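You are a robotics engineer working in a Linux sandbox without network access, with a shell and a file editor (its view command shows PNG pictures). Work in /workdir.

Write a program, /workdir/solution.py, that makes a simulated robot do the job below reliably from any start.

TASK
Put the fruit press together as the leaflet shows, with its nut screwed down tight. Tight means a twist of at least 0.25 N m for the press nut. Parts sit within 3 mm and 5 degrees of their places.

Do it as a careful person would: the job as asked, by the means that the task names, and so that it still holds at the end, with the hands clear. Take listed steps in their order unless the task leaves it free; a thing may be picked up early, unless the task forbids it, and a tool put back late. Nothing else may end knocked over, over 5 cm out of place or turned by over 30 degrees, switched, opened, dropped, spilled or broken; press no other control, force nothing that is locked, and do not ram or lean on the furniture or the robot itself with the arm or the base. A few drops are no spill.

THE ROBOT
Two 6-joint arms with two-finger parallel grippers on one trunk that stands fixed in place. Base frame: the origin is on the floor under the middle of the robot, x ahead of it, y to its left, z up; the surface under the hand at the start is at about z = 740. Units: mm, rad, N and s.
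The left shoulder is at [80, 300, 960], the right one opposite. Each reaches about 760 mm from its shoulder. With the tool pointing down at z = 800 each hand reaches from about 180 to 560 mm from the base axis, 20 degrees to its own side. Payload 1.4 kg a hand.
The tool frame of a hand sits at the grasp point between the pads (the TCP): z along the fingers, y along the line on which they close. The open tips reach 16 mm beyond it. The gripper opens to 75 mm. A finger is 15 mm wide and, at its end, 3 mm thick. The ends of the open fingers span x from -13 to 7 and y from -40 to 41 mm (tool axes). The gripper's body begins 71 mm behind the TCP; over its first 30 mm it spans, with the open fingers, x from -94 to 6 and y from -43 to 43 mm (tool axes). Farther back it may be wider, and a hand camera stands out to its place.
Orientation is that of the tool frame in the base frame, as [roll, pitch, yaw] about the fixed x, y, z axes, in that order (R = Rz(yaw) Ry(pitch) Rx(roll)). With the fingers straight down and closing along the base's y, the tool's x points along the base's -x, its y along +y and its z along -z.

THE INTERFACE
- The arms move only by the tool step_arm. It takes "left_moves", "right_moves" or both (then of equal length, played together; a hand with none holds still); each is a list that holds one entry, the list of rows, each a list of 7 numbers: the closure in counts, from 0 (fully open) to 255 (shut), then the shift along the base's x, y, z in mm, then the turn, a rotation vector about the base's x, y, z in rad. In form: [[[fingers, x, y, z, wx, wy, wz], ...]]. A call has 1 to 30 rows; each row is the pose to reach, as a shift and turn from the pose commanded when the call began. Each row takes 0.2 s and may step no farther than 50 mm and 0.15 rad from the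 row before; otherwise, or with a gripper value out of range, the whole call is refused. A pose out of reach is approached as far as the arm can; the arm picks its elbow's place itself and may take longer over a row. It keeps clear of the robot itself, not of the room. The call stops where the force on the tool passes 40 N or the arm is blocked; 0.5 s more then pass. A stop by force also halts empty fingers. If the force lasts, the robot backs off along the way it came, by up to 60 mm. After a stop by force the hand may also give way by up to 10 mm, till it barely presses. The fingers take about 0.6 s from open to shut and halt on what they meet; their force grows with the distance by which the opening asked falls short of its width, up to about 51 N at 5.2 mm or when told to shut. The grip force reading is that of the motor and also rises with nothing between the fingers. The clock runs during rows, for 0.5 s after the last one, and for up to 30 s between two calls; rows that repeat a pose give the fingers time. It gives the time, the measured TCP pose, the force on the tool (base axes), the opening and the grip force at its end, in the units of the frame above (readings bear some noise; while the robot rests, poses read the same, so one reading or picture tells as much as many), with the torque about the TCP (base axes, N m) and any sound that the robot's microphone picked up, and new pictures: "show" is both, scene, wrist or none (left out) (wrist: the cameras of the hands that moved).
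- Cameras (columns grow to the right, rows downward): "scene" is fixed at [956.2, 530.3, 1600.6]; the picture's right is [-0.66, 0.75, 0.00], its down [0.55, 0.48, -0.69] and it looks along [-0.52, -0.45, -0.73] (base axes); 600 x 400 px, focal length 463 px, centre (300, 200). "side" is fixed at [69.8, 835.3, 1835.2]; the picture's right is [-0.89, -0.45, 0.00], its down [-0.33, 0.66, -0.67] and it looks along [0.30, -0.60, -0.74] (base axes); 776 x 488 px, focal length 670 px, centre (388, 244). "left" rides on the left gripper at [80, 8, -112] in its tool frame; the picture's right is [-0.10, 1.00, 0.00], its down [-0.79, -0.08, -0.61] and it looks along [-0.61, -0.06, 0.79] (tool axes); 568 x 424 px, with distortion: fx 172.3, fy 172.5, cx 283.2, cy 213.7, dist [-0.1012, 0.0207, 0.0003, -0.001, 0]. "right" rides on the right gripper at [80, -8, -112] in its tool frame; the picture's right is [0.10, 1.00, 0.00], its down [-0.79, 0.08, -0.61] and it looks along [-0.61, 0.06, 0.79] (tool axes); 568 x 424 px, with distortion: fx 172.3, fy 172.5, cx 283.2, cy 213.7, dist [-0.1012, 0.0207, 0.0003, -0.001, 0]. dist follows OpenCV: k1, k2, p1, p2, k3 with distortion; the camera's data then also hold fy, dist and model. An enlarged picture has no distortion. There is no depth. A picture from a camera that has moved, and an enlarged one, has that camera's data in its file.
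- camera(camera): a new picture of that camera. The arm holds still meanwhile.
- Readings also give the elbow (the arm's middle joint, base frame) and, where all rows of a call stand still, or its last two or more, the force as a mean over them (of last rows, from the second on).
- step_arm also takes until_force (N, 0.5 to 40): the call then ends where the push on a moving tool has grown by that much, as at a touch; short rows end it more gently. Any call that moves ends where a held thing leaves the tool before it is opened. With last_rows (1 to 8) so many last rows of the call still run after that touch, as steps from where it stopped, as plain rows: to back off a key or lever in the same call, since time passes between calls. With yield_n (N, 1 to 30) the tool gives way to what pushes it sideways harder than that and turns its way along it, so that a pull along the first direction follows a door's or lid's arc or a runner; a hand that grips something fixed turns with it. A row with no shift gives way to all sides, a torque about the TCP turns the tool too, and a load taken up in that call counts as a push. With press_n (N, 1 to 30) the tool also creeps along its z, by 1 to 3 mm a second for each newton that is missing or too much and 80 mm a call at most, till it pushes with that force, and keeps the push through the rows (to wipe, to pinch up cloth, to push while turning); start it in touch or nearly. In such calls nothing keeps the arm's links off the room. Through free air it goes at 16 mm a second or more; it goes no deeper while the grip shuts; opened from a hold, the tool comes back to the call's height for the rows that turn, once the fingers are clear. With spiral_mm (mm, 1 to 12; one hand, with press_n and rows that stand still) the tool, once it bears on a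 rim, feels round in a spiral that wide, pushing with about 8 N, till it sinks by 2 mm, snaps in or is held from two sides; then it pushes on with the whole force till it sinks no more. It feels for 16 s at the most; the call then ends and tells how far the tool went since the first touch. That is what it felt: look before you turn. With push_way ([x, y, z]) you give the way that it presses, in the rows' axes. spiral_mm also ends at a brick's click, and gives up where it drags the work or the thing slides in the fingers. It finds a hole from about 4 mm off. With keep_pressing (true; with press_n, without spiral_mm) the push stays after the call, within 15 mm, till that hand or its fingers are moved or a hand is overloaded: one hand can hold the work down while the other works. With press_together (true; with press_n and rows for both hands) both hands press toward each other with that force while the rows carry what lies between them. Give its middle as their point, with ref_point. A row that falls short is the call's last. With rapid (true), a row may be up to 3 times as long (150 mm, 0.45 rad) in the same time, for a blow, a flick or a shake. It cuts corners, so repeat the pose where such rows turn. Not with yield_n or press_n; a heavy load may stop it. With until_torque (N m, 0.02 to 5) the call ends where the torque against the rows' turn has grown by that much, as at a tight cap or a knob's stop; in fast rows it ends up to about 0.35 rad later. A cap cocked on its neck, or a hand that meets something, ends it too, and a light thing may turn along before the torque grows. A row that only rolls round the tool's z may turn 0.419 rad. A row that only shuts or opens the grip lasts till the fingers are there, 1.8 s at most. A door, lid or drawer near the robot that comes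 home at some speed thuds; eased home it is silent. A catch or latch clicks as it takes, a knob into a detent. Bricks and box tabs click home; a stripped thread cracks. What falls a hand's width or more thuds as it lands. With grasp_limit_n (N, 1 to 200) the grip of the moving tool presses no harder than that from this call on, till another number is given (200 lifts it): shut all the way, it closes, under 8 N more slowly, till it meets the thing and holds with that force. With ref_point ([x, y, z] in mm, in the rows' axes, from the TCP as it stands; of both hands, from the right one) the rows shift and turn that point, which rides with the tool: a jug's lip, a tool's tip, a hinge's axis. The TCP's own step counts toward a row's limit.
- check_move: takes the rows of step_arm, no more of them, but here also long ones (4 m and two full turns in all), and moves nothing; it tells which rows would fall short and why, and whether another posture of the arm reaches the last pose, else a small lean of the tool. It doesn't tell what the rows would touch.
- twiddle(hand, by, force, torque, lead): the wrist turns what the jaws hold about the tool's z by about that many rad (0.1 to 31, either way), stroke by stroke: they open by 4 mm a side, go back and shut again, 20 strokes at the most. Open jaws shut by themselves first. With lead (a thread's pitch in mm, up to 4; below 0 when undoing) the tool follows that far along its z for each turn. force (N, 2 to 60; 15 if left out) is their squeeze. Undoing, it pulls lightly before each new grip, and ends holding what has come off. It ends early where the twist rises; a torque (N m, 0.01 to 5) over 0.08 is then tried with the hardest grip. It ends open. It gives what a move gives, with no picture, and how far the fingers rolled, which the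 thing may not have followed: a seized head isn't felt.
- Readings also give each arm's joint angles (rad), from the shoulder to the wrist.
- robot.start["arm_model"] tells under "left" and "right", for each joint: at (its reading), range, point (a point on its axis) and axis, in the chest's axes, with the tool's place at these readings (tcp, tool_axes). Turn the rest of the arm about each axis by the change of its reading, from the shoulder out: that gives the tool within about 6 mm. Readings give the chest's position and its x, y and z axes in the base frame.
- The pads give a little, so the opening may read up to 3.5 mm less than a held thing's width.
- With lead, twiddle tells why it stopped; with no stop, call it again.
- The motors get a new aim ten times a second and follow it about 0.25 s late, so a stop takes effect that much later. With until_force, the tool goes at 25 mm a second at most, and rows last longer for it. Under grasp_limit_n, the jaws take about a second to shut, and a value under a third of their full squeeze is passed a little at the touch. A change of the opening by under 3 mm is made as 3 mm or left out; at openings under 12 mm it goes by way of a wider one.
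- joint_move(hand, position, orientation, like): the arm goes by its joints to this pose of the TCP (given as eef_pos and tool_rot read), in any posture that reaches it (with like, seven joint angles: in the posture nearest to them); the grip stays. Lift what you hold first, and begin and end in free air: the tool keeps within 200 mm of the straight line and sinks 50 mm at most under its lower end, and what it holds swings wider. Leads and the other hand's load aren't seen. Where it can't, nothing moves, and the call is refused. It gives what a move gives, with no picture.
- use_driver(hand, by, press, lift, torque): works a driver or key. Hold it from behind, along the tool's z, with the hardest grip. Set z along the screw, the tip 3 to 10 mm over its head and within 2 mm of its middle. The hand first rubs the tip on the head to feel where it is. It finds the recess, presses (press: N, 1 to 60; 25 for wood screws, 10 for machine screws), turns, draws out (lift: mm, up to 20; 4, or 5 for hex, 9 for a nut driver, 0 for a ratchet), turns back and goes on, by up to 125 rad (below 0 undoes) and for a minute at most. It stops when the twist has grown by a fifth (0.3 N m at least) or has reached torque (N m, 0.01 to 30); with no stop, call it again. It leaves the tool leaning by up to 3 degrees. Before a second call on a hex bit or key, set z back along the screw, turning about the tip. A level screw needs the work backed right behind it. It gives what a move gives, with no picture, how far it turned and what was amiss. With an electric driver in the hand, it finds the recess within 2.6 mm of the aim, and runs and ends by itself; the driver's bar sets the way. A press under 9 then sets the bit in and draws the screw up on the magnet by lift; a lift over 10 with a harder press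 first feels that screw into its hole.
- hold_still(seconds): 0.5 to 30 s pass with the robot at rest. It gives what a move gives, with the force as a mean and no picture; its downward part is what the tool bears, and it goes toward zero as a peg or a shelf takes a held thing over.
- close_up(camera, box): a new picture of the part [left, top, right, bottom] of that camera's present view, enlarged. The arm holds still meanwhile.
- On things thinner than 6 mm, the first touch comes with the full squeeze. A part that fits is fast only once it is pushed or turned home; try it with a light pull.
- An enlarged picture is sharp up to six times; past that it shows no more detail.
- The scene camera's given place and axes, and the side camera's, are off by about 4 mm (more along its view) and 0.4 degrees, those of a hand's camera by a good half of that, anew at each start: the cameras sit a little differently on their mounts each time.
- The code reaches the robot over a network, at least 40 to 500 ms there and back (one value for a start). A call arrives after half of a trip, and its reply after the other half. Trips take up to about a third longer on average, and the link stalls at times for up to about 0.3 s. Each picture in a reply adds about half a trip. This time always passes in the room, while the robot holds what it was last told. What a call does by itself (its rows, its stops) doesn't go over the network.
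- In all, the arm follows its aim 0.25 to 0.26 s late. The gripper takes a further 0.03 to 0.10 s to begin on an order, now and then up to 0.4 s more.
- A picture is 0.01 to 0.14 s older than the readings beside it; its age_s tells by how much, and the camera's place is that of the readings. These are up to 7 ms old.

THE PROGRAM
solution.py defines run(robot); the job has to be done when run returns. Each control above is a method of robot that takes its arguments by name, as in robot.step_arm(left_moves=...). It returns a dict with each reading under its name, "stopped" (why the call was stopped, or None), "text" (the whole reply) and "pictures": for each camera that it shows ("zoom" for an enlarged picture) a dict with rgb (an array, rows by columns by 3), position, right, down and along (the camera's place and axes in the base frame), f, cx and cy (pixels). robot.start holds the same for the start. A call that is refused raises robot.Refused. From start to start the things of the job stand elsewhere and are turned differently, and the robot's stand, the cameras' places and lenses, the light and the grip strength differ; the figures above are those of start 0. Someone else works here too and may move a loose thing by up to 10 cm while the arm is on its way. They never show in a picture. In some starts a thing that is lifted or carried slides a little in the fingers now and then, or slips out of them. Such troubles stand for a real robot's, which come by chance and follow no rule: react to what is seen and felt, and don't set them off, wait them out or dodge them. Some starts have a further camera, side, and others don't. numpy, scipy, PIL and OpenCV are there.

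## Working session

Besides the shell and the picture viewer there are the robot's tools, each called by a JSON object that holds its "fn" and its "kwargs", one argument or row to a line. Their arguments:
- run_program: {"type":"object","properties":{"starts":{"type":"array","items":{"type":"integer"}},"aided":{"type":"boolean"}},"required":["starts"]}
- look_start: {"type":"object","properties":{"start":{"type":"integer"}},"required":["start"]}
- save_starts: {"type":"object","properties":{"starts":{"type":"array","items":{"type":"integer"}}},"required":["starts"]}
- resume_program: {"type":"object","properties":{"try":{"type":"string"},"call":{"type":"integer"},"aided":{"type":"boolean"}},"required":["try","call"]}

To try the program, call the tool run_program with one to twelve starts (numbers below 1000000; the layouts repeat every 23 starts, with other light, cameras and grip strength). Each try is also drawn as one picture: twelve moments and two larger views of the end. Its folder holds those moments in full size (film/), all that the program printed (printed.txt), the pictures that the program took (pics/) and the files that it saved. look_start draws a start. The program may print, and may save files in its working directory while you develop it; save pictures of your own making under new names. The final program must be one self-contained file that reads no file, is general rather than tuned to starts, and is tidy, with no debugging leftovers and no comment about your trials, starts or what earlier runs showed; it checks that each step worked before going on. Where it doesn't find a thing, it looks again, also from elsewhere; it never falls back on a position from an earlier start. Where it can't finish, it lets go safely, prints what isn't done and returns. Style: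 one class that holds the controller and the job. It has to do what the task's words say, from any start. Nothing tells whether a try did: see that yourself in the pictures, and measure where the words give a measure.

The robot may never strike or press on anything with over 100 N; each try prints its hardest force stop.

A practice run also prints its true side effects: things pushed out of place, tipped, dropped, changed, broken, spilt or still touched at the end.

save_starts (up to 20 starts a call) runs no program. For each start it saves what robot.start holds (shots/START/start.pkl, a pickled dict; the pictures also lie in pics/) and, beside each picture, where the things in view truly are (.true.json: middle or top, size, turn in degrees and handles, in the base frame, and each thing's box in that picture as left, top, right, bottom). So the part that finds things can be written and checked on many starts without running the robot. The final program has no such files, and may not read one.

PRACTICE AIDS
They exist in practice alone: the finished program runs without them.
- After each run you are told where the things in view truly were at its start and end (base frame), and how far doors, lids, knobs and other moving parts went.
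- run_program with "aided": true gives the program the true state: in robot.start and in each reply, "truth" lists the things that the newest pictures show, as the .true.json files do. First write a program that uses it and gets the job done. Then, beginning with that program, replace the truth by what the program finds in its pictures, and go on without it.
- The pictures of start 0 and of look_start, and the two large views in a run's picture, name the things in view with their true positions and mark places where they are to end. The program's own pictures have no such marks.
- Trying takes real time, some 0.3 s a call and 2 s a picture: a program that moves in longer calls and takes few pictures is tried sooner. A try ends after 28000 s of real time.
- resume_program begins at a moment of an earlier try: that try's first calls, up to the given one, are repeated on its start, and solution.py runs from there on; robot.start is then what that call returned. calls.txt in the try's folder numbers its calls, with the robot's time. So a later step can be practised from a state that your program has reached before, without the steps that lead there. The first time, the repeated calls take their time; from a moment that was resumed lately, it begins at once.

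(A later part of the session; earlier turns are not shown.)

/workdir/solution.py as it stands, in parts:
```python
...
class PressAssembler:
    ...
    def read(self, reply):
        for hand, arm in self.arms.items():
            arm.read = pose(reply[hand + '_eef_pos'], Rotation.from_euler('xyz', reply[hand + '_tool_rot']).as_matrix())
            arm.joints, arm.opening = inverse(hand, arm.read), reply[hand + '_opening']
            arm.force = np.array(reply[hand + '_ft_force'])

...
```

```bash
cd /workdir && cmp solution.py final_v2.py && echo same && python3 -c "import ast;t=ast.parse(open('solution.py').read());print([ (type(n).__name__,n.name) for n in t.body if isinstance(n,(ast.ClassDef,ast.FunctionDef))])" && grep -nE "open\(|pickle|truth|imwrite|np\.save|np\.load" solution.py | head; wc -l solution.py; sed -n 1,30p solution.py
```

```text
same
[('FunctionDef', 'unit'), ('FunctionDef', 'rot'), ('FunctionDef', 'rotvec'), ('FunctionDef', 'about'), ('FunctionDef', 'pose'), ('FunctionDef', 'standing'), ('FunctionDef', 'turned'), ('FunctionDef', 'inv'), ('FunctionDef', 'apply'), ('FunctionDef', 'shifted'), ('FunctionDef', 'twist'), ('FunctionDef', 'offset'), ('FunctionDef', 'between'), ('FunctionDef', 'yaw_of'), ('FunctionDef', 'tilt_of'), ('FunctionDef', 'doubt'), ('FunctionDef', 'centred'), ('FunctionDef', 'chain'), ('FunctionDef', 'forward'), ('FunctionDef', 'inverse'), ('FunctionDef', 'within_range'), ('FunctionDef', 'bearing_of'), ('FunctionDef', 'room'), ('FunctionDef', 'joint_torques'), ('FunctionDef', 'weight_torques'), ('FunctionDef', 'true_joints'), ('FunctionDef', 'new_shape'), ('FunctionDef', 'join'), ('FunctionDef', 'moved'), ('FunctionDef', 'mirrored'), ('FunctionDef', 'around'), ('FunctionDef', 'grown'), ('FunctionDef', 'plain'), ('FunctionDef',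 'only_marks'), ('FunctionDef', 'level'), ('FunctionDef', 'rect'), ('FunctionDef', 'loft'), ('FunctionDef', 'box'), ('FunctionDef', 'lathe'), ('FunctionDef', 'gaps'), ('FunctionDef', 'packed'), ('FunctionDef', 'cast'), ('FunctionDef', 'marks_from'), ('FunctionDef', 'gripper_shape'), ('FunctionDef', 'gripper_balls'), ('FunctionDef', 'placed_balls'), ('FunctionDef', 'arm_balls'), ('FunctionDef', 'clearance'), ('FunctionDef', 'fits_around'), ('FunctionDef', 'may_rest'), ('FunctionDef', 'leeway'), ('FunctionDef', 'strokes'), ('FunctionDef', 'over'), ('FunctionDef', 'arm_shape'), ('FunctionDef', 'arm_obstacles'), ('FunctionDef', 'drum'), ('FunctionDef', 'base_shape'), ('FunctionDef', 'plate_shape'), ('FunctionDef', 'rack_shape'), ('FunctionDef', 'holder_shape'), ('FunctionDef', 'hoop_shape'), ('FunctionDef', 'collar_shape'), ('FunctionDef', 'nut_shape'), ('FunctionDef', 'tool_turn'), ('FunctionDef', 'grips'), ('FunctionDef', 'kind'), ('FunctionDef', 'loaded'), ('FunctionDef', 'tipped'), ('FunctionDef', 'upside_down'), ('FunctionDef', 'along_x'), ('FunctionDef', 'along_y'), ('FunctionDef', 'new_view'), ('FunctionDef', 'project'), ('FunctionDef', 'sample'), ('FunctionDef', 'first_hits'), ('FunctionDef', 'visible_edges'), ('FunctionDef', 'pixel_motion'), ('FunctionDef', 'edge_peaks'), ('FunctionDef', 'nearest_peaks'), ('FunctionDef', 'agreement'), ('FunctionDef', 'thinned'), ('FunctionDef', 'rough_fit'), ('FunctionDef', 'fit'), ('FunctionDef', 'in_frame'), ('FunctionDef', 'colour_match'), ('FunctionDef', 'search'), ('FunctionDef', 'colour_gains'), ('FunctionDef', 'colour_gauge'), ('FunctionDef', 'search_tumbled'), ('FunctionDef', 'likeness'), ('FunctionDef', 'apart'), ('FunctionDef', 'distinct'), ('FunctionDef', 'is_fallen'), ('ClassDef', 'PressAssembler'), ('FunctionDef', 'run')]
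2080 solution.py
"""Assembles the fruit press as its leaflet shows and screws its nut down tight.

Every part is found by fitting its model to the edges in the pictures. The bolted base is the landmark against which
the arms and cameras are calibrated. Lengths are in mm, angles in rad, poses are 4 x 4 matrices in the base frame.
"""
from contextlib import suppress
from dataclasses import make_dataclass
from functools import cache
from itertools import product
from operator import itemgetter
from types import SimpleNamespace

import cv2
import numpy as np
from scipy.optimize import linear_sum_assignment
from scipy.spatial.transform import Rotation

BENCH_Z = 740.0
UP = np.array([0.0, 0.0, 1.0])
HALF_TURNS = np.array([np.diag(signs) for signs in ((1, 1, 1), (1, -1, -1), (-1, 1, -1), (-1, -1, 1))])  # none, x, y, z
by_score = itemgetter(0)


# ---------------------------------------------------------------------------------------------------- geometry

def unit(v):
    v = np.asarray(v, float)
    return v / np.maximum(np.linalg.norm(v, axis=-1, keepdims=True), 1e-12)
```

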